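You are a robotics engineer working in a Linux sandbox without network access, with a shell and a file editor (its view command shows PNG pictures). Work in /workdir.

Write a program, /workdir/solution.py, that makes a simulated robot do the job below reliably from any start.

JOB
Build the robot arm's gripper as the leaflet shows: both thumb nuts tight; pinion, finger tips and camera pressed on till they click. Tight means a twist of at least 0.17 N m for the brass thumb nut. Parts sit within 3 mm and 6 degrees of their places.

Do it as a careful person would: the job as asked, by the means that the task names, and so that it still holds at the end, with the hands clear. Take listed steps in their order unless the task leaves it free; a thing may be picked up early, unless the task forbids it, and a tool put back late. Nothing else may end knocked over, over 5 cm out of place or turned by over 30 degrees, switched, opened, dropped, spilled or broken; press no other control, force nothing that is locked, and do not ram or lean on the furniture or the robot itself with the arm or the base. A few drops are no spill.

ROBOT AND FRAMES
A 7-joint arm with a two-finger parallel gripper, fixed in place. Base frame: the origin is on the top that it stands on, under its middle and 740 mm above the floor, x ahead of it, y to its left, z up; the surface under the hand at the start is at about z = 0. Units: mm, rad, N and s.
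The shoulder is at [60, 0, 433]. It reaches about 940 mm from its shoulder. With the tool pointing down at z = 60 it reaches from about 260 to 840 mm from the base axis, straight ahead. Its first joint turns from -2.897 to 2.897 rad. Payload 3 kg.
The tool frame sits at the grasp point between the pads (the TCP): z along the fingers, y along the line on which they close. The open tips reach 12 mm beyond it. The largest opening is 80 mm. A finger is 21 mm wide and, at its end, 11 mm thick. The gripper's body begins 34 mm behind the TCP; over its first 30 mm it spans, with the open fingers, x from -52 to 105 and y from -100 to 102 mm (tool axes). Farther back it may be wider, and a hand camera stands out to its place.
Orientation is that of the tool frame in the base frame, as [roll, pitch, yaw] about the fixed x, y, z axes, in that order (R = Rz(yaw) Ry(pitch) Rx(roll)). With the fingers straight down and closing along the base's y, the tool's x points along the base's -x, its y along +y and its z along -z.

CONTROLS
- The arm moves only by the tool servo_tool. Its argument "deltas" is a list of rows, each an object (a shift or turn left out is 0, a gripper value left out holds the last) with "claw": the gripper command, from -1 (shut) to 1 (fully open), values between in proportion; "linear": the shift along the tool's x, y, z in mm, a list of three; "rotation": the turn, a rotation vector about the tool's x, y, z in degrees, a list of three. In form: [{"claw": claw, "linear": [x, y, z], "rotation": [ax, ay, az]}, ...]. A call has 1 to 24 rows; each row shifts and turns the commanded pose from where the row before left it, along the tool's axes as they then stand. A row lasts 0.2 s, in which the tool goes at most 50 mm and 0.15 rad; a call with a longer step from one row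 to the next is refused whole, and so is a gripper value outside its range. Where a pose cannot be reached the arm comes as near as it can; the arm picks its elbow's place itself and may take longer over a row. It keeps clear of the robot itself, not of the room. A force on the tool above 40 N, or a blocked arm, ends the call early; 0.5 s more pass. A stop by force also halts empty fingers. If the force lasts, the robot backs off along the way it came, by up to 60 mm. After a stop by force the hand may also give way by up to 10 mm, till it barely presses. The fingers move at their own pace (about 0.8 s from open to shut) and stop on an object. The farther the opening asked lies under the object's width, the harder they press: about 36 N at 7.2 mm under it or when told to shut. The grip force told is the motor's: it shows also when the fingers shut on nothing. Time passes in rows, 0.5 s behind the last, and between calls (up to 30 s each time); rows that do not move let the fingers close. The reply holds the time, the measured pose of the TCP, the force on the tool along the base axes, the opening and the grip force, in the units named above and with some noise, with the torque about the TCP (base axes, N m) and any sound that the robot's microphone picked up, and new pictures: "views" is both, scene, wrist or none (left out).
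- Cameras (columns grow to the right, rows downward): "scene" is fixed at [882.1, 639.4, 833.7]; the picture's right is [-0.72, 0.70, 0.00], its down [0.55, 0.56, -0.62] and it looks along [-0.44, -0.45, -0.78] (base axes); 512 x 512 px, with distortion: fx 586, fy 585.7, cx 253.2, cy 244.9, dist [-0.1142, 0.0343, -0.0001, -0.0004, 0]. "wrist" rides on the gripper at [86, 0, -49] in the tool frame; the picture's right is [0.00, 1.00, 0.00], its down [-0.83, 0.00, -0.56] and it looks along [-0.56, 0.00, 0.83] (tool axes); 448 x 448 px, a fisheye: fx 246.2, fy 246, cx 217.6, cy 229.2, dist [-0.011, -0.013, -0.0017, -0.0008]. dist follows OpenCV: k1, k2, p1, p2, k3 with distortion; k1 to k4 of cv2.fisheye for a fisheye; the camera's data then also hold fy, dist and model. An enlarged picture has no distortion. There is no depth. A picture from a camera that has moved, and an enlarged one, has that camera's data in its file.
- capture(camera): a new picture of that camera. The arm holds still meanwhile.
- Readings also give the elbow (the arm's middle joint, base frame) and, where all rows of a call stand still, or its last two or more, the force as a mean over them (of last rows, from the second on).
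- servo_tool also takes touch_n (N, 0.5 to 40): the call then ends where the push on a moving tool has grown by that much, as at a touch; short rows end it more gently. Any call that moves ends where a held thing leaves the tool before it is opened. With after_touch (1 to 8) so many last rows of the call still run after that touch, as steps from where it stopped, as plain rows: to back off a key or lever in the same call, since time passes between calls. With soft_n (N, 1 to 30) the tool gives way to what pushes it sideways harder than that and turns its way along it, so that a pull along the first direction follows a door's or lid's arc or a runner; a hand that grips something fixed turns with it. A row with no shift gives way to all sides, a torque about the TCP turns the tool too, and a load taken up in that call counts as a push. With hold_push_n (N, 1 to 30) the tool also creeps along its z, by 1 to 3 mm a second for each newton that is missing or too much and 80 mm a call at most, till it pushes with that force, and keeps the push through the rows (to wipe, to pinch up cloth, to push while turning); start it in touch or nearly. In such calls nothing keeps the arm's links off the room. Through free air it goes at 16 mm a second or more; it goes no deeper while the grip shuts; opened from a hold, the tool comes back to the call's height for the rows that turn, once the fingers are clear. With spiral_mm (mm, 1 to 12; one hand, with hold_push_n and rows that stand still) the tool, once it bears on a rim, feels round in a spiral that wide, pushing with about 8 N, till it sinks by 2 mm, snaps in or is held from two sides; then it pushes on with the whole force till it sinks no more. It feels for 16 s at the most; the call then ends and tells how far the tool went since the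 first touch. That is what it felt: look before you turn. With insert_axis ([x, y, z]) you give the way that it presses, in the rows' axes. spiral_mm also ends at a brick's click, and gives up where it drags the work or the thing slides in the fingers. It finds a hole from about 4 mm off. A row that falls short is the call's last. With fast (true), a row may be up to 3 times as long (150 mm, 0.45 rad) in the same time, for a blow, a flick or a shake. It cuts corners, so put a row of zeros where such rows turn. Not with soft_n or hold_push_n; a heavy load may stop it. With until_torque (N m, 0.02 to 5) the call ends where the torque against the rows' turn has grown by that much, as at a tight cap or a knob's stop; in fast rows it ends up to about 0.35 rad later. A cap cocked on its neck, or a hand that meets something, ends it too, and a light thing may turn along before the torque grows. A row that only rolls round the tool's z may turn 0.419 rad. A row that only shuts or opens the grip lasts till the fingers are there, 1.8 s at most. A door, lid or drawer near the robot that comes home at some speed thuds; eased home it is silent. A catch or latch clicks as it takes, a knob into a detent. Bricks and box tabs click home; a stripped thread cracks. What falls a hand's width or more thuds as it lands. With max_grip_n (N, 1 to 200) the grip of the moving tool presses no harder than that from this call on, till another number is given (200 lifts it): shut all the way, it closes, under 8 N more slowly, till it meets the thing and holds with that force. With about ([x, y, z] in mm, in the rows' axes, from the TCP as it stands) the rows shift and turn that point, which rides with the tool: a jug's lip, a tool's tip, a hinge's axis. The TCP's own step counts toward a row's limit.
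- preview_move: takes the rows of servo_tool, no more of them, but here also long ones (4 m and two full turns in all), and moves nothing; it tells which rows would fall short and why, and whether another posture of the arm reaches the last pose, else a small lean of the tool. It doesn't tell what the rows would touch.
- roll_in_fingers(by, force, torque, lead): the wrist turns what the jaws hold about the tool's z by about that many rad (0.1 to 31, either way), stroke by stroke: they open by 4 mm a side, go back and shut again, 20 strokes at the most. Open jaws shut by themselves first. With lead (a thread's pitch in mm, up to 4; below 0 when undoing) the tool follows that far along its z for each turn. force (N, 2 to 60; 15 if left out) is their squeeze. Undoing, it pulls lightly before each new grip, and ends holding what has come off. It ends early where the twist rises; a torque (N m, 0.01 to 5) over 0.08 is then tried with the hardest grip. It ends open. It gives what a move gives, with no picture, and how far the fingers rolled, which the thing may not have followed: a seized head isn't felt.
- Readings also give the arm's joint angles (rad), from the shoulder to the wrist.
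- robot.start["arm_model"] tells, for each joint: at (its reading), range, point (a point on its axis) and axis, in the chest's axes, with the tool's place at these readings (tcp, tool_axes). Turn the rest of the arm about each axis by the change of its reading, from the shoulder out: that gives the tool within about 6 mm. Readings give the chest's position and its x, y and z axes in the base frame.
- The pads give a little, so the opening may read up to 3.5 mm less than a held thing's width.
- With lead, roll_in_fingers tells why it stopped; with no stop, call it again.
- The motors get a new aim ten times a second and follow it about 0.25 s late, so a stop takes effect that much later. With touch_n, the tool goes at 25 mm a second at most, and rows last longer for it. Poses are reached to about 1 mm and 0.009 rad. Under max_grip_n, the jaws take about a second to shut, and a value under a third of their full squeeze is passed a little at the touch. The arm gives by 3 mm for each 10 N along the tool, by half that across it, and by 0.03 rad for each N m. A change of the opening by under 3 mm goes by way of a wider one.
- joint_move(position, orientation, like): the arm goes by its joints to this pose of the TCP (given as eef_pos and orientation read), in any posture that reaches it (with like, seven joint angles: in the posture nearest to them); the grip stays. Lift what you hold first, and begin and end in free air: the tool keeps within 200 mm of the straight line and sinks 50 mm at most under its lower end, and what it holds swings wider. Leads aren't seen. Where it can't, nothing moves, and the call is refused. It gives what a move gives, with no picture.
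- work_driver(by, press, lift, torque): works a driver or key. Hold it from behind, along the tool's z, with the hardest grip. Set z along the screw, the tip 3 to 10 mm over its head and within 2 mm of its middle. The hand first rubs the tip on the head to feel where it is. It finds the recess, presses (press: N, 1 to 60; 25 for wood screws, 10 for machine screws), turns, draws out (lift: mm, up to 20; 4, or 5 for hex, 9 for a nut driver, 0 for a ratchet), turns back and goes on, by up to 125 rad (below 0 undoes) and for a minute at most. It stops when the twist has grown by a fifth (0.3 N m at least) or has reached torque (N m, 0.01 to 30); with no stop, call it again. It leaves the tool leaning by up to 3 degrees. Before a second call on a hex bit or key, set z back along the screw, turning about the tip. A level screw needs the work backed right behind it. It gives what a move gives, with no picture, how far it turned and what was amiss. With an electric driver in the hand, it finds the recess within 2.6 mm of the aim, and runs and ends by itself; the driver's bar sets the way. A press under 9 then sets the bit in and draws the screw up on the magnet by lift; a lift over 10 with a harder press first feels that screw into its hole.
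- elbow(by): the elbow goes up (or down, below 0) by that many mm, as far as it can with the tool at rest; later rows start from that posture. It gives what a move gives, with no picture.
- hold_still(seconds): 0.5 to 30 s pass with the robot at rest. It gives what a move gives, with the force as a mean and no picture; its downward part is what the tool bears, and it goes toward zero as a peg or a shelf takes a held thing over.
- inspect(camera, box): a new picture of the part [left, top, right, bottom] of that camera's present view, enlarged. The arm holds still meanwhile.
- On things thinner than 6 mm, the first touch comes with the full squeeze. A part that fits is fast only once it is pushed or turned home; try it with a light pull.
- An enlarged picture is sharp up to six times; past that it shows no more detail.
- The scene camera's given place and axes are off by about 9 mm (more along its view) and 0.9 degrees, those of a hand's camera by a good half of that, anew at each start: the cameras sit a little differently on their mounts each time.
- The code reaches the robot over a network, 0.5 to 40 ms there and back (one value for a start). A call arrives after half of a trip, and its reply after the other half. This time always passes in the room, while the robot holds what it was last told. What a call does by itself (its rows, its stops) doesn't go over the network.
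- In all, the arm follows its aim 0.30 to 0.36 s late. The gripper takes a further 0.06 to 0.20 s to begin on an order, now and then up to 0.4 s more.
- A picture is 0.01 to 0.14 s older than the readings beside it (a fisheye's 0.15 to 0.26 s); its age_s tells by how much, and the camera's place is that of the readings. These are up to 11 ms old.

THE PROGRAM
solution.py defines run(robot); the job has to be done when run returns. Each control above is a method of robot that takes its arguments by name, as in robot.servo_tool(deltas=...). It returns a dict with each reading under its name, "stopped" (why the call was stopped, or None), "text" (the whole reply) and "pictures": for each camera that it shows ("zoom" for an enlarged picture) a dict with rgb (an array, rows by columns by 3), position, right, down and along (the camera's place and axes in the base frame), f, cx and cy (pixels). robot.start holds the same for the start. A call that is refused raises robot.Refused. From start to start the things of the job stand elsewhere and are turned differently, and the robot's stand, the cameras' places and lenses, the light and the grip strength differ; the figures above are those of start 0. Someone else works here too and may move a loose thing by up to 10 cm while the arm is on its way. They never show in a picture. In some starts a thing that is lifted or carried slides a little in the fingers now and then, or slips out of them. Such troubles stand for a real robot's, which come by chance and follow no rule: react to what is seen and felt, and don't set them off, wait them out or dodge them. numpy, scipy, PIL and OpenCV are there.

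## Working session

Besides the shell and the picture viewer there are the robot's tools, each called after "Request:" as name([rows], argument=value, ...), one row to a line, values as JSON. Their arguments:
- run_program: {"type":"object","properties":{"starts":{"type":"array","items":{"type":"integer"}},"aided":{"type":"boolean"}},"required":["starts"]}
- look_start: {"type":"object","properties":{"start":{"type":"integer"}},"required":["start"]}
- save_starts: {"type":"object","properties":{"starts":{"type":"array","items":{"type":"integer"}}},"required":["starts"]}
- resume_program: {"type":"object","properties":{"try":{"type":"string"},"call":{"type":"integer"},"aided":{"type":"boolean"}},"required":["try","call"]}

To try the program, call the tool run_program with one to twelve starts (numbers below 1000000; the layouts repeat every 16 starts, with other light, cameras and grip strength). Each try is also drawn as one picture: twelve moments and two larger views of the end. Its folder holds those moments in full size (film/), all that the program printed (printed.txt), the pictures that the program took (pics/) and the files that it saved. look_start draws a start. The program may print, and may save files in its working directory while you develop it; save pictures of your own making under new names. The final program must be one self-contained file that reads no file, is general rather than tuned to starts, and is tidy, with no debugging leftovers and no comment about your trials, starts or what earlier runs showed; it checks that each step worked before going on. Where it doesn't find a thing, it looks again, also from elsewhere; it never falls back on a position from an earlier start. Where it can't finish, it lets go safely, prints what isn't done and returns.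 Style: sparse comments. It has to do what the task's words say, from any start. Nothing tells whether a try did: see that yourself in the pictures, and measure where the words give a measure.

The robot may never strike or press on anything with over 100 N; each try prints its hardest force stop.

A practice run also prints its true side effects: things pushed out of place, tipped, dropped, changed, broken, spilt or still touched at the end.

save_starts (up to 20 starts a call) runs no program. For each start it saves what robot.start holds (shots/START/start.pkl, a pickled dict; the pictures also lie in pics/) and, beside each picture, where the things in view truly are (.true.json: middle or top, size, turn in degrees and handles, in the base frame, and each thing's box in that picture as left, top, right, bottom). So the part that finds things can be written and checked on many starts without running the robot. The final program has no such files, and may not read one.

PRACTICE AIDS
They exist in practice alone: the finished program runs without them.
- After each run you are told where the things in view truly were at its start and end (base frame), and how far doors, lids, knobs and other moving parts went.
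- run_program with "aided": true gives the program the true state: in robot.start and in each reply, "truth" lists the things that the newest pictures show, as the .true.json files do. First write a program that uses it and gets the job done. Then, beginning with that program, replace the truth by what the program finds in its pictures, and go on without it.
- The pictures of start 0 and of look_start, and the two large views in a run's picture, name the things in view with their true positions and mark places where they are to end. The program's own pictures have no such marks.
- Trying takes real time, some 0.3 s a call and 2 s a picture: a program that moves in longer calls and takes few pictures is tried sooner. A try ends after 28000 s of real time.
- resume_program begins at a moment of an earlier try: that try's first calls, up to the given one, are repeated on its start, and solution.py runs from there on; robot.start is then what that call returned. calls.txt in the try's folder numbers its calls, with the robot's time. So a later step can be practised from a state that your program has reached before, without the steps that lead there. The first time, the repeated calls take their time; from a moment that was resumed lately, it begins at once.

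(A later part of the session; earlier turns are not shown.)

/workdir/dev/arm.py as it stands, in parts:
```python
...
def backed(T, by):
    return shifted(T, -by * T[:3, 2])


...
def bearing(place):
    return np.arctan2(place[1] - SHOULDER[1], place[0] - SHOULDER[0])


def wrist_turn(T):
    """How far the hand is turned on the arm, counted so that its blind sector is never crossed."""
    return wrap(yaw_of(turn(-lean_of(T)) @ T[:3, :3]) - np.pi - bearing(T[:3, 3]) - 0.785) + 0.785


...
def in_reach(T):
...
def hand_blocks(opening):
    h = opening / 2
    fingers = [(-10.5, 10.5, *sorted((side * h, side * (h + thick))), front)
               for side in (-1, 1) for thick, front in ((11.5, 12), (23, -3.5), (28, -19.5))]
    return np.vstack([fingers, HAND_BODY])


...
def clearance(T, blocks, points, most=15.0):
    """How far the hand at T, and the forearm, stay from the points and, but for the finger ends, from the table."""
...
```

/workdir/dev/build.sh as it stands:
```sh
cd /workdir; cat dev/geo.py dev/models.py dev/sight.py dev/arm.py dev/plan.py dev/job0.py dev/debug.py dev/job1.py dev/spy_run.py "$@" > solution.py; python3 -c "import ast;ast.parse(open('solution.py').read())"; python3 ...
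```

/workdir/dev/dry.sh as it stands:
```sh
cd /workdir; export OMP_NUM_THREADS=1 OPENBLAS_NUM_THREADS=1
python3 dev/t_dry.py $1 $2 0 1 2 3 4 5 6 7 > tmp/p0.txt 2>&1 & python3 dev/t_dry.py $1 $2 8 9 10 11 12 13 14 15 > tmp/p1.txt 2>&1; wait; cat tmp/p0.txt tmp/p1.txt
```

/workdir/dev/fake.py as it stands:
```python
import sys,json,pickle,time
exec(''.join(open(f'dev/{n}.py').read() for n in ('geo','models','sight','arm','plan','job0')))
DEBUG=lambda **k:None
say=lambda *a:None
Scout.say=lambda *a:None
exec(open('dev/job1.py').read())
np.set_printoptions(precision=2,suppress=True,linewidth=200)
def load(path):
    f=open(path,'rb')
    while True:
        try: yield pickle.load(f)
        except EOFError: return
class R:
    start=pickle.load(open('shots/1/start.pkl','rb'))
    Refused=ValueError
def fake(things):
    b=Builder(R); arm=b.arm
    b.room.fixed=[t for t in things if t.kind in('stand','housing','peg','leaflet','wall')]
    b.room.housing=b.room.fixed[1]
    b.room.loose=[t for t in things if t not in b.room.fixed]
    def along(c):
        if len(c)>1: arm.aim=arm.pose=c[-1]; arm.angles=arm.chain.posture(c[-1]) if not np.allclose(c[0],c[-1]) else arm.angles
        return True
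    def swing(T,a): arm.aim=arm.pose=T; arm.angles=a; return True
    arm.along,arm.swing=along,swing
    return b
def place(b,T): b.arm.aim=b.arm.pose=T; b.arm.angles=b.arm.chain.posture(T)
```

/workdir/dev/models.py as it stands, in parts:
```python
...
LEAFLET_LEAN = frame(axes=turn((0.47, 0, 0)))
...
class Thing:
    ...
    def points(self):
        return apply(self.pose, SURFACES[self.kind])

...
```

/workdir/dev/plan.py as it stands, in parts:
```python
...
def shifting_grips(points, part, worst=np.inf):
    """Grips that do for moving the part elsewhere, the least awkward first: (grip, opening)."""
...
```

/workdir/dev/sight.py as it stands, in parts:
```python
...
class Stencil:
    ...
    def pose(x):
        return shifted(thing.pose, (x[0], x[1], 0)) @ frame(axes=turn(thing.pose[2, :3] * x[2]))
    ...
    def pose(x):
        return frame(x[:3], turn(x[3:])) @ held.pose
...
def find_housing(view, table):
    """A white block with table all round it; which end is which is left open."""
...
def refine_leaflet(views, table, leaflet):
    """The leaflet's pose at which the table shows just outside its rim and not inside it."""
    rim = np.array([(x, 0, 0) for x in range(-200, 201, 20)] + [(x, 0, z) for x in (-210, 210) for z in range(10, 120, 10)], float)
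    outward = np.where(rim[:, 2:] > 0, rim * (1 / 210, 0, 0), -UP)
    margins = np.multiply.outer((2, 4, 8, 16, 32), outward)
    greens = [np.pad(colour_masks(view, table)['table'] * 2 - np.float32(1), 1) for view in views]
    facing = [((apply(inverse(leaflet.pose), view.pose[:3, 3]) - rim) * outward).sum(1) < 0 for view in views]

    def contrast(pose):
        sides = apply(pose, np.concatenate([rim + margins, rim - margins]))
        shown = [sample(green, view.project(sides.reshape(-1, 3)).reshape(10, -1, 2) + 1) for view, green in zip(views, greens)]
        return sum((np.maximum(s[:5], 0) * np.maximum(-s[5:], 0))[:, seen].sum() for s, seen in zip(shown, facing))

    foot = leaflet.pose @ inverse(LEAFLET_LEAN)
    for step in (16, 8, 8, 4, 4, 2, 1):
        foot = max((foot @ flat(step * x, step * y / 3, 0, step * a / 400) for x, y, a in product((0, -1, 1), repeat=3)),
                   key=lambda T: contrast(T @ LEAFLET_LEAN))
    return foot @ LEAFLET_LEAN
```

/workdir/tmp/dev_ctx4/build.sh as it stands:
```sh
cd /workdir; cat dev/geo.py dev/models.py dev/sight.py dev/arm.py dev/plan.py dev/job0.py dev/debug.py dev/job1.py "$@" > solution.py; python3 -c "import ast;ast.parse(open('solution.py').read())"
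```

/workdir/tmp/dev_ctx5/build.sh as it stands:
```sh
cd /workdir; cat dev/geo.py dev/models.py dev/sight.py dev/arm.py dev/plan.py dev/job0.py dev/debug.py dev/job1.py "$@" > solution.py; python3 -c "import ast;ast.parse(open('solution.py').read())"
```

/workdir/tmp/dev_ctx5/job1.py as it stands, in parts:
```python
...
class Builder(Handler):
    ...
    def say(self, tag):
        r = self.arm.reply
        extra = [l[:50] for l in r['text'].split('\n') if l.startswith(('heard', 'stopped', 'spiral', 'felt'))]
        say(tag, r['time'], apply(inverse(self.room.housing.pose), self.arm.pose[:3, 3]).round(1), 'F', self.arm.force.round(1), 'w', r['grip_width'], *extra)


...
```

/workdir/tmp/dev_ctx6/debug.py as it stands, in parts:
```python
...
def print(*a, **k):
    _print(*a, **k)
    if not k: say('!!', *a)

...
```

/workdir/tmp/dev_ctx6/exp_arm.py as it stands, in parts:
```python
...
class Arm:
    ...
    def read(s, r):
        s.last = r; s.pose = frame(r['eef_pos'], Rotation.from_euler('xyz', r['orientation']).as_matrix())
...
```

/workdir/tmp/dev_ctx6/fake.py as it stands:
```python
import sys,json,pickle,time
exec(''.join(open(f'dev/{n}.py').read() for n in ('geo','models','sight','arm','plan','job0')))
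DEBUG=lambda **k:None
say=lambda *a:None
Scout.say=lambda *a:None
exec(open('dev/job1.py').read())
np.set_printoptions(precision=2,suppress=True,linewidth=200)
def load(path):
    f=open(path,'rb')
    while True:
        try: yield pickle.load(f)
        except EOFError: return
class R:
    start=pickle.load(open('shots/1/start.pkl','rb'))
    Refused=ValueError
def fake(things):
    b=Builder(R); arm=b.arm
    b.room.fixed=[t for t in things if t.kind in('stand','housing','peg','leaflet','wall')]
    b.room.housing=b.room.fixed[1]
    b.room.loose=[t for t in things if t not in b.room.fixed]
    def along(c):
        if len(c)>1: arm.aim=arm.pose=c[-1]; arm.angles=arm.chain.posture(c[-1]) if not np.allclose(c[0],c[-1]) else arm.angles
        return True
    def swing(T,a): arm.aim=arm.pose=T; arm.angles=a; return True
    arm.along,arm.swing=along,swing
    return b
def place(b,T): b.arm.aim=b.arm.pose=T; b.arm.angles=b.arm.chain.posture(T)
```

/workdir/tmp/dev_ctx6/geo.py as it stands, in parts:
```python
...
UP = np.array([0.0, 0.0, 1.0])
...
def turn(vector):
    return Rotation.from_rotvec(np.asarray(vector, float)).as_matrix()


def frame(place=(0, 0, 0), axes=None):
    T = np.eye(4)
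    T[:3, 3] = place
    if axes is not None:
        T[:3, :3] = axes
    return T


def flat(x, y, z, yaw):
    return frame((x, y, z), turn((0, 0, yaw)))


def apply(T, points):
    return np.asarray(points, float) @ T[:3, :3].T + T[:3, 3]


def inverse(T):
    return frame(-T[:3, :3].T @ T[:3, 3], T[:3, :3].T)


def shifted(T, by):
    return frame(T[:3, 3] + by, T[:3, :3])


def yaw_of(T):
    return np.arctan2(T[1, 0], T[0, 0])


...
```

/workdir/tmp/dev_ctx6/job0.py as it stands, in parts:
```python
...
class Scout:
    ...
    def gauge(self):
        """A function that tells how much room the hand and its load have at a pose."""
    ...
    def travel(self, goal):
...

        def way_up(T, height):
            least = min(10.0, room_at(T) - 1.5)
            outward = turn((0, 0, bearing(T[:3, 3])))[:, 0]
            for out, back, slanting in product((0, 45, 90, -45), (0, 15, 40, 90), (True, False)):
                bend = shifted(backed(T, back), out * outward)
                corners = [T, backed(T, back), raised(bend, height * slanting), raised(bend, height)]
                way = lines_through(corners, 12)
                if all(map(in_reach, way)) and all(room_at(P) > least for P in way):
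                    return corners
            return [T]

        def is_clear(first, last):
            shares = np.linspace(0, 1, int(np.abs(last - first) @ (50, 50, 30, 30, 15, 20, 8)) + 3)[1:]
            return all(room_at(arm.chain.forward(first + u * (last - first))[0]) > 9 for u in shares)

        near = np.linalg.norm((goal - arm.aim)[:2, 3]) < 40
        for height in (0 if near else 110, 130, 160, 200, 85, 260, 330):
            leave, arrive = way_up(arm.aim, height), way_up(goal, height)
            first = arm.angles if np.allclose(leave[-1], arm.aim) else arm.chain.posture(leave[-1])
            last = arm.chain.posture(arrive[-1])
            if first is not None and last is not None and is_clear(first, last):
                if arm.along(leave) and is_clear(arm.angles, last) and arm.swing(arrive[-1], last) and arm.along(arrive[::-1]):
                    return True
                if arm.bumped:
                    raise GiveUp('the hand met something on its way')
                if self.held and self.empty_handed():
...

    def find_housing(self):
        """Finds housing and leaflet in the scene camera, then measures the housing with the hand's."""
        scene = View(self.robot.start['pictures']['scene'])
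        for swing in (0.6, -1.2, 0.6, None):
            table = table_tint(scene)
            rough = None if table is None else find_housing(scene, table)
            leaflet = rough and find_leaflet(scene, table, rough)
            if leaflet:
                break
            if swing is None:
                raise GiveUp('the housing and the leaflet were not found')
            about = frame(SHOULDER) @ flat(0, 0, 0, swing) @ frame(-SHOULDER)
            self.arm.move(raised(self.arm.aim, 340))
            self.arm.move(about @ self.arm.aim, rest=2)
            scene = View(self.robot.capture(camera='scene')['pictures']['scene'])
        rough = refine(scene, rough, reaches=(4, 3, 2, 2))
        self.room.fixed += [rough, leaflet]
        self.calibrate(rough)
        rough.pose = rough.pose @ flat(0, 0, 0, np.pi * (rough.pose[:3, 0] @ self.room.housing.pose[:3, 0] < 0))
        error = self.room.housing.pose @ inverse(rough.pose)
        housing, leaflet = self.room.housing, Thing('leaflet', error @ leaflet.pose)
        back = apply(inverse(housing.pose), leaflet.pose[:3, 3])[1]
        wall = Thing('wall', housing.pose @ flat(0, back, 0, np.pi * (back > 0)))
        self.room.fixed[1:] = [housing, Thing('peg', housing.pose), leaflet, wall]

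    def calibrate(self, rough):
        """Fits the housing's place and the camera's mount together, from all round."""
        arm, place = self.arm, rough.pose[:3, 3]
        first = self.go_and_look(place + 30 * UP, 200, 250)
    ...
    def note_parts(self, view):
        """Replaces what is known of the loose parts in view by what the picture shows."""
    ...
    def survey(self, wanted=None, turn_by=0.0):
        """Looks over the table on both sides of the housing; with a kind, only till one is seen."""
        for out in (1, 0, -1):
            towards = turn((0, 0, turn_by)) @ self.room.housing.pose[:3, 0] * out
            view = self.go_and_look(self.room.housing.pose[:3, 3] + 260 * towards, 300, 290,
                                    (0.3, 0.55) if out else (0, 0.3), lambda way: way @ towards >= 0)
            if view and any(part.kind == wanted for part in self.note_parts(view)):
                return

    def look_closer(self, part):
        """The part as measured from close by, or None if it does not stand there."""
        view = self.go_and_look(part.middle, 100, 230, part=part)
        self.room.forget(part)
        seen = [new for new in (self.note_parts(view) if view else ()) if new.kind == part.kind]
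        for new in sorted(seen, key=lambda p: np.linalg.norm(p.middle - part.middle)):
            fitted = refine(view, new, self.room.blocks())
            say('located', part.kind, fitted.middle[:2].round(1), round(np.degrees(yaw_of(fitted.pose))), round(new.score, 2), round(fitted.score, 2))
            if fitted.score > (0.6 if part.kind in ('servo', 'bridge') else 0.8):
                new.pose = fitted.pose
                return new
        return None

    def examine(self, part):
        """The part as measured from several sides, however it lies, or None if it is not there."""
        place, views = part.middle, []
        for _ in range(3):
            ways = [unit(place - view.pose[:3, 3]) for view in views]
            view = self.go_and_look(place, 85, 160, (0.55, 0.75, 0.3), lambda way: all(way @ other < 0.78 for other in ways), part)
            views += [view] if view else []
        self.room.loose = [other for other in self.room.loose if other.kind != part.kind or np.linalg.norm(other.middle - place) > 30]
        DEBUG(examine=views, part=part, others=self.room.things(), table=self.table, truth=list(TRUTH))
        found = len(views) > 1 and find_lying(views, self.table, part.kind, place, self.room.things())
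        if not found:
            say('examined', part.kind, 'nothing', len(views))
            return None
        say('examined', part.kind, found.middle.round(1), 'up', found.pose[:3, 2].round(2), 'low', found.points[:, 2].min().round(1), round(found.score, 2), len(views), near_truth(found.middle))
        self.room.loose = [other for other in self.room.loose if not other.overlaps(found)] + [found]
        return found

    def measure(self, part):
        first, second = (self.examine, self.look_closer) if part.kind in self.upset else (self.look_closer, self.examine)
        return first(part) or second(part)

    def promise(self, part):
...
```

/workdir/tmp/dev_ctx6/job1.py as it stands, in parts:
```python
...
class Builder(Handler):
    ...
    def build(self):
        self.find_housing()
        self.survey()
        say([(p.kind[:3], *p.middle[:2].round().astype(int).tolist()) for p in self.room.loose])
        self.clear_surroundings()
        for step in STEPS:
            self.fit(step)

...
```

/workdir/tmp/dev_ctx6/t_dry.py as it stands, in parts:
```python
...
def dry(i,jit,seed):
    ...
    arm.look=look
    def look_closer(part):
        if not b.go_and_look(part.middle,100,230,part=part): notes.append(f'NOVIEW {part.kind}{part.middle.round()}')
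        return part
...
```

```bash
cd /workdir && sed -i 's/for step in (16, 8, 8, 4, 4, 2, 1):/for step in (32, 16, 8, 8, 4, 4, 2, 1):/' dev/sight.py && python3 tmp/leaf2.py | sed 's/np.float64//g' && python3 - <<'E'
def sub(path,a,b):
    s=open(path).read(); assert s.count(a)==1,(path,a,s.count(a)); open(path,'w').write(s.replace(a,b))
sub('dev/job0.py','''        """Looks over the table on both sides of the housing; with a kind, only till one is seen."""
        for out in (1, 0, -1):
''','''        """Pictures of the table on both sides of the housing; with a kind, only till one is seen."""
        views = []
        for out in (1, 0, -1):
''')
sub('dev/job0.py','''            if view and any(part.kind == wanted for part in self.note_parts(view)):
                return
''','''            views += [view] if view else []
            if view and any(part.kind == wanted for part in self.note_parts(view)):
                break
        return views
''')
sub('dev/job0.py','''        housing, leaflet = self.room.housing, Thing('leaflet', error @ leaflet.pose)
''','''        housing, leaflet.pose = self.room.housing, error @ leaflet.pose
''')
sub('dev/job0.py','''        self.room.fixed[1:] = [housing, Thing('peg', housing.pose), leaflet, wall]
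''','''        self.room.fixed[1:] = [housing, Thing('peg', housing.pose), leaflet, wall]
        views = self.survey()
        leaflet.pose = refine_leaflet(views, self.table, leaflet)
        say('leaflet', apply(leaflet.pose @ inverse(LEAFLET_LEAN), (0, -96.5, 0)).round(), np.degrees(yaw_of(leaflet.pose)).round(1))
''')
sub('dev/job0.py','''    def find_housing(self):
        """Finds housing and leaflet in the scene camera, then measures the housing with the hand's."""''','''    def take_stock(self):
        """Finds housing and leaflet in the scene camera, then measures them and the loose parts with the hand's."""''')
sub('dev/job1.py','''        self.find_housing()
        self.survey()
''','''        self.take_stock()
''')
E
python3 - <<'E'
import pickle,numpy as np
exec(open('/workdir/dev/geo.py').read()); exec(open('/workdir/dev/models.py').read())
L=pickle.load(open('/workdir/dev/layouts.pkl','rb'))
TR={0:((388,-107),180),1:((434,-116),177),3:((214,-469),132),4:((585,-87),-178),6:((476,128),-1),7:((594,68),-135),9:((543,-173),-167),11:((527,-66),180),12:((515,-139),-179),14:((563,-111),174),15:((529,298),-144)}
for i,(c,y) in TR.items(): L[i]['L']=flat(*c,0,np.radians(y)+np.pi)@frame((0,96.5,0))@LEAFLET_LEAN
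pickle.dump(L,open('/workdir/dev/layouts.pkl','wb'))
E
cd /workdir; export OMP_NUM_THREADS=1; python3 dev/t_dry.py 0 0 15 1
```

```text
038_start33 [-21.3, 2.9, (2.0)] [-2.6, -0.3, (-0.1)] [-2.5, 0.4, (-0.1)] [-1.9, 0.7, (0.0)] 0.9
038_start35 [28.9, -0.2, (-1.9)] [-0.1, -1.4, (-0.3)] [-0.6, -1.2, (-0.3)] [-0.8, -1.3, (-0.3)] 0.9
038_start36 [6.7, -1.4, (-1.9)] [-0.2, -1.5, (0.0)] [-0.6, -1.6, (-0.1)] [-0.7, -1.5, (-0.1)] 1.0
038_start38 [0.7, -2.2, (2.2)] [2.7, -2.6, (0.0)] [1.3, -2.3, (0.1)] [1.3, -2.1, (0.1)] 0.9
033_start16 [-6.4, 3.9, (-0.5)] [-3.5, -0.8, (-0.4)] [-2.6, -0.2, (-0.3)] [-0.9, -0.3, (-0.6)] 0.8
032_start9 [4.0, -3.4, (-0.3)] [-1.0, -1.6, (-0.0)] [-1.5, -1.2, (0.3)] [-1.7, -1.6, (0.3)] 0.9
026_start7 [10.2, 2.0, (0.0)] [0.2, -2.0, (-0.2)] [0.4, -1.9, (-0.3)] [0.5, -2.0, (-0.3)] 1.0
2864
15 0 FAIL stuck [('tip', array([262., 131.]), -31)] 97 g15 ser pin jaw* jaw jaw* jaw bri nut nut tip* tip x* x* x* x* x* x* x* x* x* x* x* x* x* x* x* <Finger tip 2: the hand cannot get at the tip.> x* x* x* x* x* x* x* x* x* x* x* x* x* x* x* <Finger tip 2: the hand cannot get at the tip.> x* x* x* x* x* x* x* x* x* x* x* x* x* x* x* <Finger tip 2: the hand cannot get at the tip.>
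1 0 ok 33 g15 ser pin jaw jaw bri nut* nut* nut nut tip tip* tip cam
```

```bash
cd /workdir && cat > tmp/l15b.py <<'E'
exec(open('dev/fake.py').read())
LAY=pickle.load(open('dev/layouts.pkl','rb')); d=LAY[15]
housing=Thing('housing',d['H']); leaflet=Thing('leaflet',d['L']); stand=Thing('stand',np.eye(4))
back=apply(inverse(housing.pose),leaflet.pose[:3,3])[1]
wall=Thing('wall',housing.pose@flat(0,back,0,np.pi*(back>0)))
part=[Thing(*p) for p in d['parts'] if p[0]=='tip'][1]
b=fake([stand,housing,Thing('peg',housing.pose),leaflet,wall,part])
pts=b.room.points(without=part)
for g,o in islice(shifting_grips(pts,part),10):
    T=part.pose@g.pose; B=backed(T,g.depth+20); b.arm.width=o
    ra=b.gauge()
    print(g.note,round(o),'wt',round(wrist_turn(T),2),'room',round(clearance(T,hand_blocks(o),pts),1))
    print('   up',[(round(ra(shifted(B,h*UP))),int(in_reach(shifted(B,h*UP)))) for h in range(0,300,20)])
    print('   back',[(round(ra(backed(B,h))),int(in_reach(backed(B,h)))) for h in range(0,300,20)])
E
python3 tmp/l15b.py
```

```text
((0, 0, 7), 0.1, 0, 0) 29 wt 0.45 room 9.4
   up [(9, 1), (11, 0), (13, 0), (15, 0), (15, 0), (15, 0), (15, 0), (15, 0), (15, 0), (15, 0), (15, 0), (15, 0), (15, 0), (15, 0), (15, 0)]
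   back [(9, 1), (9, 0), (9, 0), (9, 0), (9, 0), (9, 0), (9, 0), (11, 0), (13, 0), (13, 0), (15, 0), (15, 0), (15, 0), (15, 0), (15, 1)]
((0, 0, 14), 0.1, 0, 0) 29 wt 0.45 room 9.6
   up [(10, 1), (12, 0), (13, 0), (15, 0), (15, 0), (15, 0), (15, 0), (15, 0), (15, 0), (15, 0), (15, 0), (15, 0), (15, 0), (15, 0), (15, 0)]
   back [(10, 1), (10, 0), (10, 0), (10, 0), (10, 0), (10, 0), (10, 0), (12, 0), (13, 0), (13, 0), (15, 0), (15, 0), (15, 0), (15, 0), (15, 1)]
((0, 0, 7), 0.1, 4, 0) 29 wt 0.46 room 8.4
   up [(9, 1), (11, 0), (15, 0), (15, 0), (15, 0), (15, 0), (15, 0), (15, 0), (15, 0), (15, 0), (15, 0), (15, 0), (15, 0), (15, 0), (15, 0)]
   back [(9, 1), (12, 0), (13, 0), (13, 0), (13, 0), (13, 0), (13, 0), (15, 0), (15, 0), (15, 0), (15, 0), (15, 0), (15, 0), (15, 0), (15, 1)]
((0, 0, 7), 0.1, -4, 0) 29 wt 0.44 room 6.4
   up [(6, 1), (8, 1), (9, 0), (11, 0), (13, 0), (15, 0), (15, 0), (15, 0), (15, 0), (15, 0), (15, 0), (15, 0), (15, 0), (15, 0), (15, 0)]
   back [(6, 1), (6, 1), (6, 0), (6, 0), (6, 0), (6, 0), (6, 0), (8, 0), (9, 0), (9, 0), (15, 0), (15, 0), (15, 0), (15, 0), (15, 1)]
((0, 0, 14), 0.1, 4, 0) 29 wt 0.46 room 8.3
   up [(9, 1), (11, 0), (15, 0), (15, 0), (15, 0), (15, 0), (15, 0), (15, 0), (15, 0), (15, 0), (15, 0), (15, 0), (15, 0), (15, 0), (15, 0)]
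   back [(9, 1), (12, 0), (13, 0), (13, 0), (13, 0), (13, 0), (13, 0), (15, 0), (15, 0), (15, 0), (15, 0), (15, 0), (15, 0), (15, 0), (15, 1)]
((0, 0, 7), 0.1, 0, -0.15) 31 wt 0.3 room 13.7
   up [(14, 1), (15, 0), (15, 0), (15, 0), (15, 0), (15, 0), (15, 0), (15, 0), (15, 0), (15, 0), (15, 0), (15, 0), (15, 0), (15, 0), (15, 0)]
   back [(14, 1), (14, 1), (14, 0), (14, 0), (14, 0), (14, 0), (14, 0), (14, 0), (15, 0), (15, 0), (15, 0), (15, 0), (15, 0), (15, 0), (15, 1)]
((0, 0, 14), 0.1, -4, 0) 29 wt 0.44 room 6.8
   up [(7, 1), (8, 1), (10, 0), (12, 0), (13, 0), (15, 0), (15, 0), (15, 0), (15, 0), (15, 0), (15, 0), (15, 0), (15, 0), (15, 0), (15, 0)]
   back [(7, 1), (7, 1), (7, 0), (7, 0), (7, 0), (7, 0), (7, 0), (9, 0), (9, 0), (9, 0), (15, 0), (15, 0), (15, 0), (15, 0), (15, 1)]
((0, 0, 14), 0.1, 0, -0.15) 31 wt 0.3 room 14.4
   up [(14, 1), (15, 0), (15, 0), (15, 0), (15, 0), (15, 0), (15, 0), (15, 0), (15, 0), (15, 0), (15, 0), (15, 0), (15, 0), (15, 0), (15, 0)]
   back [(14, 1), (14, 0), (14, 0), (14, 0), (14, 0), (14, 0), (14, 0), (14, 0), (15, 0), (15, 0), (15, 0), (15, 0), (15, 0), (15, 0), (15, 1)]
((0, 0, 7), 0.1, 7, 0) 29 wt 0.46 room 6.8
   up [(8, 1), (11, 0), (15, 0), (15, 0), (15, 0), (15, 0), (15, 0), (15, 0), (15, 0), (15, 0), (15, 0), (15, 0), (15, 0), (15, 0), (15, 0)]
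   back [(8, 1), (11, 0), (15, 0), (15, 0), (15, 0), (15, 0), (15, 0), (15, 0), (15, 0), (15, 0), (15, 0), (15, 0), (15, 0), (15, 0), (15, 0)]
((0, 0, 7), 0.1, 4, -0.15) 31 wt 0.31 room 13.3
   up [(14, 1), (15, 0), (15, 0), (15, 0), (15, 0), (15, 0), (15, 0), (15, 0), (15, 0), (15, 0), (15, 0), (15, 0), (15, 0), (15, 0), (15, 0)]
   back [(14, 1), (15, 0), (15, 0), (15, 0), (15, 0), (15, 0), (15, 0), (15, 0), (15, 0), (15, 0), (15, 0), (15, 0), (15, 0), (15, 0), (15, 1)]
```

```bash
cd /workdir && python3 - <<'E'
def sub(path,a,b):
    s=open(path).read(); assert s.count(a)==1,(path,a,s.count(a)); open(path,'w').write(s.replace(a,b))
s=open('dev/job0.py').read()
a=s.index("        def way_up(T, height):"); b=s.index("        def is_clear(first, last):")
open('dev/job0.py','w').write(s[:a]+s[b:])
sub('dev/job0.py',"leave, arrive = way_up(arm.aim, height), way_up(goal, height)","leave, arrive = way_up(arm.aim, height, room_at), way_up(goal, height, room_at)")
open('dev/arm.py','a').write('''

def way_up(T, height, room_at):
    """The corners of a clear way from T to that height, as straight as can be; T alone if none is found."""
    least = min(10.0, room_at(T) - 1.5)
    outward, across, _ = turn((0, 0, bearing(T[:3, 3]))).T
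    moves = [*[(12 * way, np.eye(3)) for way in (UP, -T[:3, 2], outward, -outward, across, -across)],
             *[(0, turn(lean * across)) for lean in (0.08, -0.08)]]
    queue, visited = [(0, (), [T])], set()
    while queue and len(visited) < 600:
        _, taken, poses = heappop(queue)
        P = poses[-1]
        cell = (*np.round((P - T)[:3, 3] / 8), *np.round((P - T)[:3, 2] * 20))
        if cell not in visited and (not taken or in_reach(P) and room_at(P) > least):
            if P[2, 3] >= height:
                return [pose for pose, before, after in zip(poses, (-1, *taken), (*taken, -2)) if before != after]
            for k, (shift, spin) in enumerate(moves):
                Q = frame(P[:3, 3] + shift, spin @ P[:3, :3])
                heappush(queue, (len(taken) + (height - Q[2, 3]) / 4, (*taken, k), [*poses, Q]))
        visited.add(cell)
    return [T]
''')
E
export OMP_NUM_THREADS=1; python3 dev/t_dry.py 0 0 15 1
```

```text
15 0 ok 34 g15 ser pin jaw* jaw jaw* jaw bri nut nut tip* tip tip* tip cam* cam
1 0 ok 32 g15 ser pin jaw jaw bri nut* nut* nut nut tip tip* tip cam
```

```bash
cd /workdir && python3 - <<'E'
def sub(path,a,b):
    s=open(path).read(); assert s.count(a)==1,(path,a,s.count(a)); open(path,'w').write(s.replace(a,b))
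sub('dev/job0.py',"def look_closer(self, part):","def look_closer(self, part, needed=0.8):")
sub('dev/job0.py',"if fitted.score > (0.6 if part.kind in ('servo', 'bridge') else 0.8):","if fitted.score > (0.6 if part.kind in ('servo', 'bridge') else needed):")
sub('dev/job0.py',"return first(part) or second(part)\n","return first(part) or second(part) or self.look_closer(part, 0.65)\n")
sub('dev/t_dry.py',"def look_closer(part):","def look_closer(part,*a):")
E
sh dev/dry.sh 0 0
```

```text
0 0 ok 39 g15 ser pin jaw jaw* jaw bri* bri nut* nut nut tip* tip tip cam
1 0 ok 36 g15 ser pin jaw jaw bri nut* nut* nut nut tip tip* tip cam
2 0 ok 23 g15 ser* ser pin jaw jaw bri nut nut tip tip cam
3 0 ok 26 g15 ser* ser pin jaw jaw* jaw bri* bri nut nut tip tip* tip cam
4 0 ok 40 g15 tip* ser pin jaw jaw* jaw bri nut nut tip tip cam
5 0 ok 43 g15 tip* ser pin jaw jaw bri* bri nut nut tip tip cam* cam
6 0 ok 35 g15 ser* ser pin jaw jaw* jaw bri* bri nut nut tip* tip tip cam
7 0 ok 32 g15 ser pin jaw jaw* jaw bri* bri nut nut tip* tip tip cam
8 0 ok 36 g15 ser* ser pin jaw jaw* jaw bri* bri nut* nut nut tip tip cam
9 0 ok 24 g15 ser pin jaw jaw* jaw bri nut nut tip tip cam
10 0 ok 34 g15 ser pin jaw jaw bri* bri nut nut tip* tip tip* tip cam* cam
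11 0 ok 25 g15 ser pin jaw jaw* jaw bri* bri nut nut tip tip cam
12 0 ok 25 g15 ser pin jaw jaw bri* bri nut nut tip* tip tip cam
13 0 ok 39 g15 ser pin* pin jaw* jaw jaw* jaw bri nut nut* nut tip* tip tip cam
14 0 ok 24 g15 ser pin jaw* jaw jaw bri* bri nut nut tip tip cam
15 0 ok 35 g15 ser pin jaw* jaw jaw* jaw bri nut nut tip* tip tip* tip cam* cam
```

```bash
cd /workdir && sh dev/dry.sh 0.35 1
```

```text
0 1 ok 31 g15 ser pin jaw jaw* jaw bri* bri nut nut tip* tip tip cam
1 1 ok 28 g15 ser pin jaw jaw bri nut* nut nut tip tip* tip cam
2 1 ok 23 g15 ser* ser pin jaw jaw bri nut nut tip tip cam
3 1 ok 25 g15 ser* ser pin jaw jaw* jaw bri* bri nut nut tip tip* tip cam
4 1 ok 33 g15 tip* ser pin jaw jaw* jaw bri nut nut tip tip cam
5 1 ok 49 g15 tip* ser pin jaw jaw bri* bri nut nut tip tip cam* cam
6 1 ok 34 g15 ser* ser pin jaw jaw* jaw bri nut nut tip* tip tip cam
7 1 ok 34 g15 ser pin jaw jaw* jaw bri* bri nut nut tip tip* tip cam
8 1 ok 34 g15 ser* ser pin jaw jaw* jaw bri nut* nut nut tip tip cam
9 1 ok 21 g15 ser pin jaw jaw* jaw bri nut nut tip tip cam
10 1 ok 32 g15 ser pin jaw jaw* jaw bri* bri nut nut tip tip* tip cam* cam
11 1 ok 25 g15 ser pin jaw* jaw jaw* jaw bri* bri nut nut tip tip cam
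12 1 ok 21 g15 ser pin jaw jaw bri* bri nut nut tip tip cam
13 1 ok 28 g15 ser pin jaw* jaw jaw* jaw bri nut nut* nut tip tip cam* cam
14 1 ok 26 g15 ser pin jaw jaw bri* bri nut nut tip tip* tip cam
15 1 ok 41 g15 ser pin jaw* jaw jaw* jaw bri nut nut tip* tip tip* tip cam* cam
```

```bash
cd /workdir && sh dev/build.sh
```

```text
(no output)
```

Request:
run_program(starts=[47,49,45,40], aided=true)

```text
start 47: the program ran to its end; ended at 1449 s after 819 calls; force stops 0; side effects: none; picture: runs/041_start47/film.png
truly, at the start (base frame, mm): black gripper servo middle [100.0, 371.0, 23.0], turned 63.0 degrees; blue toothed jaw middle [402.0, 749.0, 29.0], turned 179.0 degrees; blue toothed jaw middle [536.0, 661.0, 29.0], turned -165.0 degrees; grey bridge plate middle [221.0, 303.0, 8.0], turned -83.0 degrees; orange pinion middle [307.0, 581.0, 6.0], turned 71.0 degrees; red finger tip middle [337.0, 399.0, 12.0], turned 131.0 degrees; red finger tip middle [261.0, 131.0, 12.0], turned -31.0 degrees; brass thumb nut middle [-48.0, 295.0, 7.0], turned 63.0 degrees; brass thumb nut middle [29.0, 337.0, 7.0], turned -124.0 degrees; green camera middle [123.0, 267.0, 14.0], turned -8.0 degrees
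truly, at the end (base frame, mm): black gripper servo middle [247.0, 446.0, 30.0], turned -135.0 degrees; blue toothed jaw middle [249.0, 463.0, 63.0], turned 46.0 degrees; blue toothed jaw middle [261.0, 443.0, 63.0], turned -135.0 degrees; grey bridge plate middle [254.0, 453.0, 67.0], turned -135.0 degrees; orange pinion middle [254.0, 453.0, 52.0], turned 90.0 degrees; red finger tip middle [282.0, 480.0, 90.0], turned -135.0 degrees; brass thumb nut middle [287.0, 420.0, 71.0], turned -24.0 degrees; brass thumb nut middle [222.0, 485.0, 71.0], turned 14.0 degrees; green camera middle [123.0, 267.0, 14.0], turned -8.0 degrees; leaflet middle [529.0, 298.0, 133.0], turned -144.0 degrees
Jaw 1: the jaw slipped out of the fingers.
Jaw 2: the jaw slipped out of the fingers.
Thumb nut 2: the fingers did not close on the nut.
Finger tip 2: the tip slipped out of the fingers.
Finger tip 2: the hand cannot get at the tip.
Finger tip 2: the hand cannot get at the tip.
Finger tip 2: the hand cannot get at the tip.
Stopped: no loose tip was found.
Not fitted: finger tip 2, camera.

start 49: the program ran to its end; ended at 937 s after 558 calls; force stops 0; side effects: none; picture: runs/041_start49/film.png
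truly, at the start (base frame, mm): black gripper servo middle [629.0, 198.0, 23.0], turned -66.0 degrees; blue toothed jaw middle [624.0, 276.0, 29.0], turned -165.0 degrees; blue toothed jaw middle [525.0, 61.0, 29.0], turned 50.0 degrees; grey bridge plate middle [372.0, 101.0, 8.0], turned 71.0 degrees; orange pinion middle [322.0, 245.0, 6.0], turned -60.0 degrees; red finger tip middle [235.0, 109.0, 12.0], turned 112.0 degrees; red finger tip middle [340.0, 344.0, 12.0], turned -149.0 degrees; brass thumb nut middle [544.0, 228.0, 8.0], turned 107.0 degrees; brass thumb nut middle [399.0, 275.0, 7.0], turned -107.0 degrees; green camera middle [250.0, 218.0, 14.0], turned 18.0 degrees; leaflet middle [434.0, -116.0, 133.0], turned 177.0 degrees
truly, at the end (base frame, mm): black gripper servo middle [440.0, 190.0, 30.0], turned -179.0 degrees; blue toothed jaw middle [448.0, 179.0, 63.0], turned 180.0 degrees; blue toothed jaw middle [452.0, 201.0, 63.0], turned 0.0 degrees; grey bridge plate middle [451.0, 190.0, 67.0], turned 0.0 degrees; red finger tip middle [413.0, 190.0, 90.0], turned 0.0 degrees; red finger tip middle [488.0, 190.0, 90.0], turned -180.0 degrees; brass thumb nut middle [450.0, 144.0, 71.0], turned 67.0 degrees; brass thumb nut middle [450.0, 236.0, 71.0], turned -25.0 degrees; green camera middle [500.0, 238.0, 48.0], turned -90.0 degrees; leaflet middle [434.0, -116.0, 133.0], turned 177.0 degrees
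Thumb nut 1: the nut is not where it was seen.
The gripper is built.

start 45: the program ran to its end; ended at 958 s after 567 calls; force stops 0; side effects: none; picture: runs/041_start45/film.png
truly, at the start (base frame, mm): black gripper servo middle [477.0, -414.0, 23.0], turned 38.0 degrees; blue toothed jaw middle [220.0, -247.0, 29.0], turned -174.0 degrees; blue toothed jaw middle [252.0, -40.0, 29.0], turned 70.0 degrees; grey bridge plate middle [668.0, -409.0, 8.0], turned 19.0 degrees; orange pinion middle [286.0, -112.0, 6.0], turned -63.0 degrees; red finger tip middle [352.0, -377.0, 12.0], turned -16.0 degrees; red finger tip middle [477.0, -485.0, 12.0], turned -82.0 degrees; brass thumb nut middle [416.0, -161.0, 7.0], turned 143.0 degrees; brass thumb nut middle [666.0, -516.0, 7.0], turned 144.0 degrees; green camera middle [530.0, -281.0, 14.0], turned -156.0 degrees; leaflet middle [558.0, -65.0, 133.0], turned -50.0 degrees
truly, at the end (base frame, mm): black gripper servo middle [403.0, -318.0, 30.0], turned -46.0 degrees; blue toothed jaw middle [386.0, -318.0, 63.0], turned 135.0 degrees; blue toothed jaw middle [406.0, -305.0, 63.0], turned -45.0 degrees; grey bridge plate middle [396.0, -311.0, 67.0], turned -45.0 degrees; red finger tip middle [369.0, -285.0, 90.0], turned -45.0 degrees; red finger tip middle [423.0, -338.0, 90.0], turned -45.0 degrees; brass thumb nut middle [363.0, -344.0, 71.0], turned -165.0 degrees; brass thumb nut middle [429.0, -279.0, 71.0], turned -78.0 degrees; green camera middle [327.0, -310.0, 48.0], turned 45.0 degrees; leaflet middle [558.0, -65.0, 133.0], turned -50.0 degrees
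The gripper is built.

start 40: the program ran to its end; ended at 1031 s after 570 calls; force stops 0; side effects: none; picture: runs/041_start40/film.png
truly, at the start (base frame, mm): black gripper servo middle [553.0, 80.0, 23.0], turned -129.0 degrees; blue toothed jaw middle [339.0, 249.0, 29.0], turned 72.0 degrees; blue toothed jaw middle [860.0, 235.0, 29.0], turned 104.0 degrees; grey bridge plate middle [275.0, 79.0, 8.0], turned 119.0 degrees; orange pinion middle [700.0, 240.0, 6.0], turned -180.0 degrees; red finger tip middle [375.0, 159.0, 12.0], turned 48.0 degrees; red finger tip middle [243.0, 324.0, 12.0], turned 162.0 degrees; brass thumb nut middle [464.0, 313.0, 7.0], turned 30.0 degrees; brass thumb nut middle [401.0, 216.0, 7.0], turned 6.0 degrees; green camera middle [455.0, 79.0, 14.0], turned -21.0 degrees
truly, at the end (base frame, mm): black gripper servo middle [490.0, 190.0, 30.0], turned -180.0 degrees; blue toothed jaw middle [503.0, 201.0, 63.0], turned 0.0 degrees; blue toothed jaw middle [498.0, 178.0, 63.0], turned -180.0 degrees; grey bridge plate middle [500.0, 190.0, 67.0], turned -180.0 degrees; red finger tip middle [538.0, 190.0, 90.0], turned 0.0 degrees; red finger tip middle [463.0, 190.0, 90.0], turned -180.0 degrees; brass thumb nut middle [500.0, 144.0, 71.0], turned -123.0 degrees; brass thumb nut middle [500.0, 236.0, 71.0], turned -1.0 degrees; green camera middle [550.0, 238.0, 48.0], turned 0.0 degrees; leaflet middle [542.0, -124.0, 133.0], turned -171.0 degrees
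The gripper is built.
```

```bash
cd /workdir; cat runs/041_start47/say.txt | cut -c1-210 | head -220
```

```text
calibration [254.183 452.627  -0.762   0.787   0.17    0.39   15.344   0.008   0.006   0.003] 0.895888846593072
leaflet [528. 295.  -1.] 35.7
[('jaw', 402, 728), ('tip', 337, 399), ('pin', 308, 582), ('nut', 28, 338), ('nut', -49, 295), ('bri', 221, 304), ('ser', 102, 372), ('tip', 260, 131), ('cam', 125, 270)]
== servo 50.9
located servo [ 99.4 370.8] -117 0.83 0.68
close [-0.1 -0.3] -0.011 0.73
down 70.7 [-160.    53.5   43.6] F [-0.2  0.1  0.1] w 33.7
held [0.3 0.  0.3] [-0.2  0.1  0. ] 0.57 w 19.2 20.0 ('true', array([-0.2,  0.5,  0.1]), 0)
slide [-0. -0. -0.] [ 0. -0.  0.] 0.0 0.85 0.88 ('true', array([ 0.4, -0.2, -0.4]), 0) 
in 92.7 [-17.1   0.1  50.5] F [0.5 0.1 1.1] w 19.2 stopped in row 11: the force on the tool changed b
pressed, left 0.7 94.6 [-17.    0.2  50.5] F [-0.8 -1.4  3.9] w 19.2
seated [0.3 0.9] -0.007 0.76 [(array([-9.8,  0.4, 30.8]), -135.0, 0)]
== pinion 100.4
located pinion [306.8 581. ] 4 0.83 0.84
close [ 0.  -0.6] 0.002 0.98
down 118.2 [128.   53.1  14.3] F [-0.3  0.3 -0.7] w 48.9
held [ 0.5  0.  -0.6] [ 0.7 -0.1  0. ] 0.93 w 34.2 35.3 ('true', array([-0.5, -0.5,  0.2]), 0)
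slide [0. 0. 0.] [ 0. -0.  0.] 0.0 0.98 0.95 ('true', array([-0.3, -0.3,  0.4]), 0) 
in 135.5 [ 0.5  0.2 60.9] F [0.  0.9 0.1] w 34.2 heard: snap stopped in row 5: the force on the tool changed by
pressed, left 0.7 137.3 [ 0.6  0.3 60.9] F [-2.1 -3.7  4.7] w 34.2
seated [0.2 0.6] 0.001 0.99 [(array([ 0.1,  0.4, 52.8]), 90.0, 0)]
== jaw 1 143.2
located jaw [402.2 748.9] 179 0.8 0.94
shift jaw ((0, 0, 26.5), -0.5, 0, 0)
close [ 0.2 -0. ] 0.0 0.98
down 165.1 [296.9 135.1  42.3] F [ 0.1 -0.1  0.3] w 24.1
set down 175.8 [189.5  34.1  42.2] F [-0.3 -0.3  1.5] w 9.1 stopped in row 9: the force on the tool changed by
located jaw [375.1 576. ] 122 0.77 0.89
close [0.4 0.1] -0.001 0.95
down 200.4 [193.6  32.8  39. ] F [-0.6  0.  -0.4] w 30.2
held [ 0.   0.  -0.3] [-0.1 -0.1  0. ] 0.81 w 15.4 16.0 ('true', array([0.3, 0.8, 0.4]), 1)
DROPPED 206.5 [192.4  31.9 120. ] F [ 0.4 -0.5  0. ] w 0.0 stopped: the held thing left the tool; the command
!! Jaw 1: the jaw slipped out of the fingers.
examined jaw [407.1 633.1  21.8] up [ 0.53 -0.    0.85] low 0.0 0.85 3 [('jaw', [407.0, 633.0, 23.0], 89.0, 31)]
shift jaw (np.float64(0.25), 'lean', np.float64(0.01), 'left', np.float64(0.06))
close [-0.3  0.1] -0.004 0.9
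down 265.6 [267.3  38.8  15.6] F [ 0.8 -0.1  0.4] w 24.2
set down 275.2 [204.8  19.1  25.8] F [-1.1  1.4  0.4] w 9.3 stopped in row 9: the force on the tool changed by
examined jaw [372.8 575.2  28.4] up [0. 0. 1.] low 0.0 0.84 3 [('jaw', [373.0, 575.0, 29.0], 89.0, 0)]
close [0.3 0.2] -0.002 0.96
down 336.5 [204.7  19.4  38.8] F [ 0.2 -0.5 -0.7] w 29.7
held [ 0.6  0.  -0.5] [-0.1 -0.1  0. ] 0.84 w 15.0 16.0 ('true', array([ 0.2,  0.2, -0.6]), 0)
slide [ 0. -0.  0.] [ 0. -0.  0.] 0.0 0.96 0.97 ('true', array([-0.3,  0.1,  0.3]), 0) 
in 353.1 [39.3 -0.2 72.7] F [0.6 0.3 1.1] w 15.0 stopped in row 10: the force on the tool changed b
pressed, left -0.1 355.0 [39.4 -0.2 72.7] F [ 0.2 -0.   3.9] w 15.0
seated [ 0.4 -0.2] -0.002 0.94 [(array([ 3. , 11.7, 63.8]), 45.0, 0)]
== jaw 2 360.9
examined jaw [535.8 660.4  28.4] up [0. 0. 1.] low 0.0 0.84 2 [('jaw', [536.0, 661.0, 29.0], -165.0, 0)]
shift jaw ((0, 0, 26.5), -0.35, 0, 0)
close [-0.5  0.4] 0.009 0.95
down 411.0 [317.5 -23.7  41.3] F [ 0.   0.1 -0.1] w 30.0
DROPPED 417.6 [162.  -58.6 114. ] F [0.8 0.2 0.8] w 0.1 stopped: the held thing left the tool; the command
!! Jaw 2: the jaw slipped out of the fingers.
examined jaw [504.4 632.9  21.8] up [-0.06  0.52  0.85] low 0.0 0.71 3 [('jaw', [504.0, 633.0, 23.0], -173.0, 31)]
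shift jaw (np.float64(0.25), 'lean', np.float64(0.0), 'left', np.float64(0.1))
close [0.3 0.1] -0.0 0.99
down 475.0 [283.1 -21.1  20.1] F [ 0.3  0.1 -1.2] w 24.0
set down 485.5 [157.6 -71.3  30.2] F [ 0.5 -0.1  1.2] w 9.6 stopped in row 9: the force on the tool changed by
examined jaw [453.3 522.8  28.4] up [0. 0. 1.] low 0.0 0.86 3 [('jaw', [453.0, 523.0, 29.0], -144.0, 0)]
close [0.2 0.1] -0.003 1.0
down 549.2 [157.3 -75.   40.1] F [0.  0.1 0.5] w 23.6
held [-0.4  0.   0.7] [ 0.1 -0.1  0. ] 0.94 w 9.0 10.0 ('true', array([ 0.1, -0.5, -0.6]), 0)
slide [-0.  -0.1  0.5] [ 0.    -0.031  0.   ] 1.9 0.97 0.85 ('true', array([-0.4,  0.5,  0.3]), 2) SLID
in 567.9 [-36.9  -0.4  74.2] F [0.3 0.2 0.7] w 9.0 stopped in row 10: the force on the tool changed b
pressed, left -0.3 569.8 [-37.   -0.2  74.2] F [-0.1 -0.9  4.2] w 9.0
seated [-0.1  0.4] -0.02 0.76 [(array([ -2. , -11.6,  63.8]), -135.0, 0)]
== bridge plate 575.6
located bridge [220.6 302.9] 97 0.86 0.71
close [0.1 0. ] -0.006 0.9
down 590.5 [-129.3  -80.9   18.7] F [-0.2  0.4 -0.3] w 42.0
held [ 0.7  0.  -0.1] [ 0. -0. -0.] 1.0 w 26.6 28.0 ('true', array([-0. ,  0.2, -0. ]), 0)
slide [-0. -0. -0.] [ 0. -0.  0.] 0.0 1.0 0.68 ('true', array([-0.5, -0.5, -0.6]), 0) 
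in 606.0 [ 1.1  0.4 77.6] F [-0.1 -1.2  0.1] w 26.6
pressed, left 0.1 607.9 [ 1.4  0.3 77.5] F [-0.2 -1.6  4.1] w 26.6
seated [-0.   0.2] 0.001 0.5 [(array([ 0.1,  0.4, 67.8]), -135.0, 0)]
== thumb nut 1 613.8
located nut [ 29.2 337. ] 0 0.93 1.0
close [-0.3 -0.5] 0.051 0.82
down 630.1 [-240.9   78.    15.6] F [0.5 1.4 0.3] w 37.8
held [ 0.5  0.  -0.4] [0.1 0.  0. ] 0.7 w 23.6 24.3 ('true', array([-0.5, -0.2, -0. ]), 0)
slide [-0.  0. -0.] [0. 0. 0.] 0.0 0.87 0.82 ('true', array([-0.5,  0.3,  0.2]), 0) 
in 647.5 [ 0.1 45.9 85.1] F [0.2 0.9 0.6] w 23.5 stopped in row 5: the force on the tool changed by
pressed, left 7.0 649.3 [ 0.  45.9 85.1] F [-1.  -1.4  4.7] w 23.5
stroke 0.01 659.8 [-0.  46.  84.3] F [ 0.4 -0.4  0.8] w 23.6
stroke 0.04 677.8 [ 0.1 46.6 83.4] F [ 0.  -0.5  0.1] w 23.7
stroke 0.02 695.9 [ 0.2 46.2 82.3] F [0.2 0.5 0.9] w 24.1
stroke 0.02 714.0 [ 0.1 45.9 81.4] F [-0.5  0.7  0.4] w 24.2
stroke 0.01 732.2 [ 0.  45.9 81. ] F [ 0.4 -0.8  0.6] w 24.4
stroke 0.05 750.4 [ 0.2 46.1 80.2] F [0.4 0.1 0. ] w 24.3
stroke 0.04 768.7 [ 0.  46.1 79.1] F [ 0.1 -0.3  0.6] w 24.1
stroke 0.10 787.4 [ 0.2 46.1 78.1] F [0.6 0.7 0.5] w 24.4
tight 0.250 26.5 [0.18, 0.19, 0.1, 0.07, 0.13, 0.21, 0.2, 0.28, 0.27] 806.0 [ 0.9 45.9 78.6] F [ 0.1 -1.7 -1.1] w 23.6
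seated [-0.  -0.2] 0.03 0.89 [(array([ 0.2, 45.6, 71.8]), 14.0, 0)]
== thumb nut 2 810.4
located nut [-48.2 294.3] -8 0.94 1.0
shift nut ((0, 0, 4), 0, 0, 0)
shift nut ((0, 0, 4), -0.1, 0, 0)
shift nut ((0, 0, 4), 0.1, 0, 0)
close [-0.1  0.7] -0.002 0.87
down 884.7 [-325.6  103.    18.2] F [-0.2 -0.2  0.2] w 38.8
set down 894.1 [-269.    89.4   18. ] F [ 0.   0.5 -0.5] w 23.5 stopped in row 9: the force on the tool changed by
located nut [  0.7 325.7] -7 0.91 0.67
examined nut [  1.2 325.7   9.2] up [ 0.01 -0.2  -0.98] low 0.0 0.85 2 [('nut', [1.0, 325.0, 7.0], 63.0, 0)]
shift nut (np.float64(2.4), 'lean', np.float64(0.01), 'left', np.float64(2.04))
close [-0.3  1.2] -0.024 0.52
down 956.2 [-269.    89.8   33.7] F [ 0.  -0.2 -0.3] w 38.6
missed 956.2 [-269.    89.8   33.7] F [ 0.  -0.2 -0.3] w 38.6
!! Thumb nut 2: the fingers did not close on the nut.
examined nut [  0.7 325.4   7. ] up [0. 0. 1.] low 0.0 0.9 3 [('nut', [1.0, 325.0, 7.0], 63.0, 0)]
close [0.  0.4] -0.037 0.9
down 1000.0 [-268.5   90.4   14.4] F [-0.4 -0.2 -0.4] w 38.6
held [-0.6  0.  -1.5] [ 0.5 -0.   0. ] 0.53 w 23.9 24.2 ('true', array([-0.8,  0.1, -0. ]), 0)
slide [-0.  0. -0.] [ 0. -0.  0.] 0.0 0.74 0.68 ('true', array([-0.4,  0.3, -0.4]), 0) 
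in 1014.6 [  0.9 -46.1  84.3] F [-1.2  0.5 -0.2] w 23.5 stopped in row 5: the force on the tool changed by
pressed, left 7.3 1016.4 [  0.9 -46.1  84.3] F [ 1.2 -2.   3.4] w 23.5
stroke 0.02 1027.0 [  0.2 -45.1  83.7] F [-3.   1.   0.4] w 23.7
stroke 0.06 1044.7 [  0.  -45.5  82.4] F [-3.4  1.1  0.6] w 24.7
stroke -0.01 1063.2 [  0.1 -45.6  81.6] F [0.1 0.1 0.7] w 24.5
stroke 0.04 1081.1 [  0.  -45.8  81.2] F [ 0.6  0.  -0.8] w 24.3
stroke -0.02 1099.6 [  0.2 -46.1  79.7] F [-0.6 -0.8  0.9] w 24.1
stroke 0.02 1118.0 [  0.2 -46.1  79.1] F [ 0.5 -0.1 -0.2] w 24.2
stroke 0.03 1135.8 [  0.1 -45.9  78.3] F [-0.8 -0.2  0. ] w 24.6
stroke 0.11 1154.2 [  0.1 -46.   77.9] F [-0.7 -0.9 -0.5] w 24.2
tight 0.260 26.3 [0.17, 0.1, 0.11, 0.15, 0.04, 0.14, 0.15, 0.21, 0.21, 0.29, 0.2, 0.29] 1175.6 [  0.4 -46.1  77.4] F [ 1.3 -1.8  0.3] w 24.1
seated [-0.1 -0. ] 0.017 0.9 [(array([  0.1, -46.3,  71.8]), -24.0, 0)]
== finger tip 1 1180.2
located tip [336.9 398.8] 131 0.92 1.0
shift tip ((0, 0, 7), 0.35, 0, 0)
close [-0.4  0.2] -0.008 1.0
down 1202.8 [ 19.9 -99.7  23. ] F [-0.7 -0.3  0.3] w 33.9
set down 1211.2 [  65.8 -145.4   25.4] F [-1.7  0.6  0.7] w 19.2 stopped in row 8: the force on the tool changed by
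located tip [401.2 399.4] 131 0.92 1.0
close [ 0.2 -0. ] -0.002 1.0
down 1234.1 [  66.7 -142.4   19.5] F [-1.1  0.8 -0.1] w 33.8
held [ 0.5  0.  -0.5] [-0.2 -0.  -0. ] 0.6 w 19.6 20.0 ('true', array([ 0.1,  0.4, -0.3]), 0)
slide [0. 0. 0.] [0. 0. 0.] 0.0 0.95 0.95 ('true', array([-0.5,  0.1, -0.3]), 0) 
in 1247.8 [39.8 -0.4 97.3] F [ 0.8 -1.8  2.7] w 19.6 heard: snap
pressed, left -0.3 1249.7 [39.8 -0.1 96.8] F [-0.4 -1.   4.7] w 19.6
seated [0.5 0.4] -0.014 1.0 [(array([39. , -0.4, 90.8]), -135.0, 0)]
== finger tip 2 1255.0
located tip [261.2 131.4] 147 0.78 1.0
shift tip ((0, 0, 7), 0.1, 0, 0)
close [-0.6 -0.9] 0.048 1.0
down 1277.7 [-223.1 -232.4   20.7] F [-0.5  0.3  0.2] w 28.5
DROPPED 1286.7 [-206.6 -344.6  167.4] F [ 0.4  0.7 -0.3] w 0.0 heard: thud stopped in row 20: the held thing left the tool; t
!! Finger tip 2: the tip slipped out of the fingers.
examined tip nothing 0
examined tip nothing 0
located tip [354.5 115.5] 27 0.92 1.0
!! Finger tip 2: the hand cannot get at the tip.
examined tip nothing 1
located tip [354.5 115.9] 29 0.91 1.0
!! Finger tip 2: the hand cannot get at the tip.
examined tip nothing 1
located tip [354.4 115.3] 27 0.91 1.0
!! Finger tip 2: the hand cannot get at the tip.
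examined tip nothing 3
!! Stopped: no loose tip was found.
!! Not fitted: finger tip 2, camera.
```

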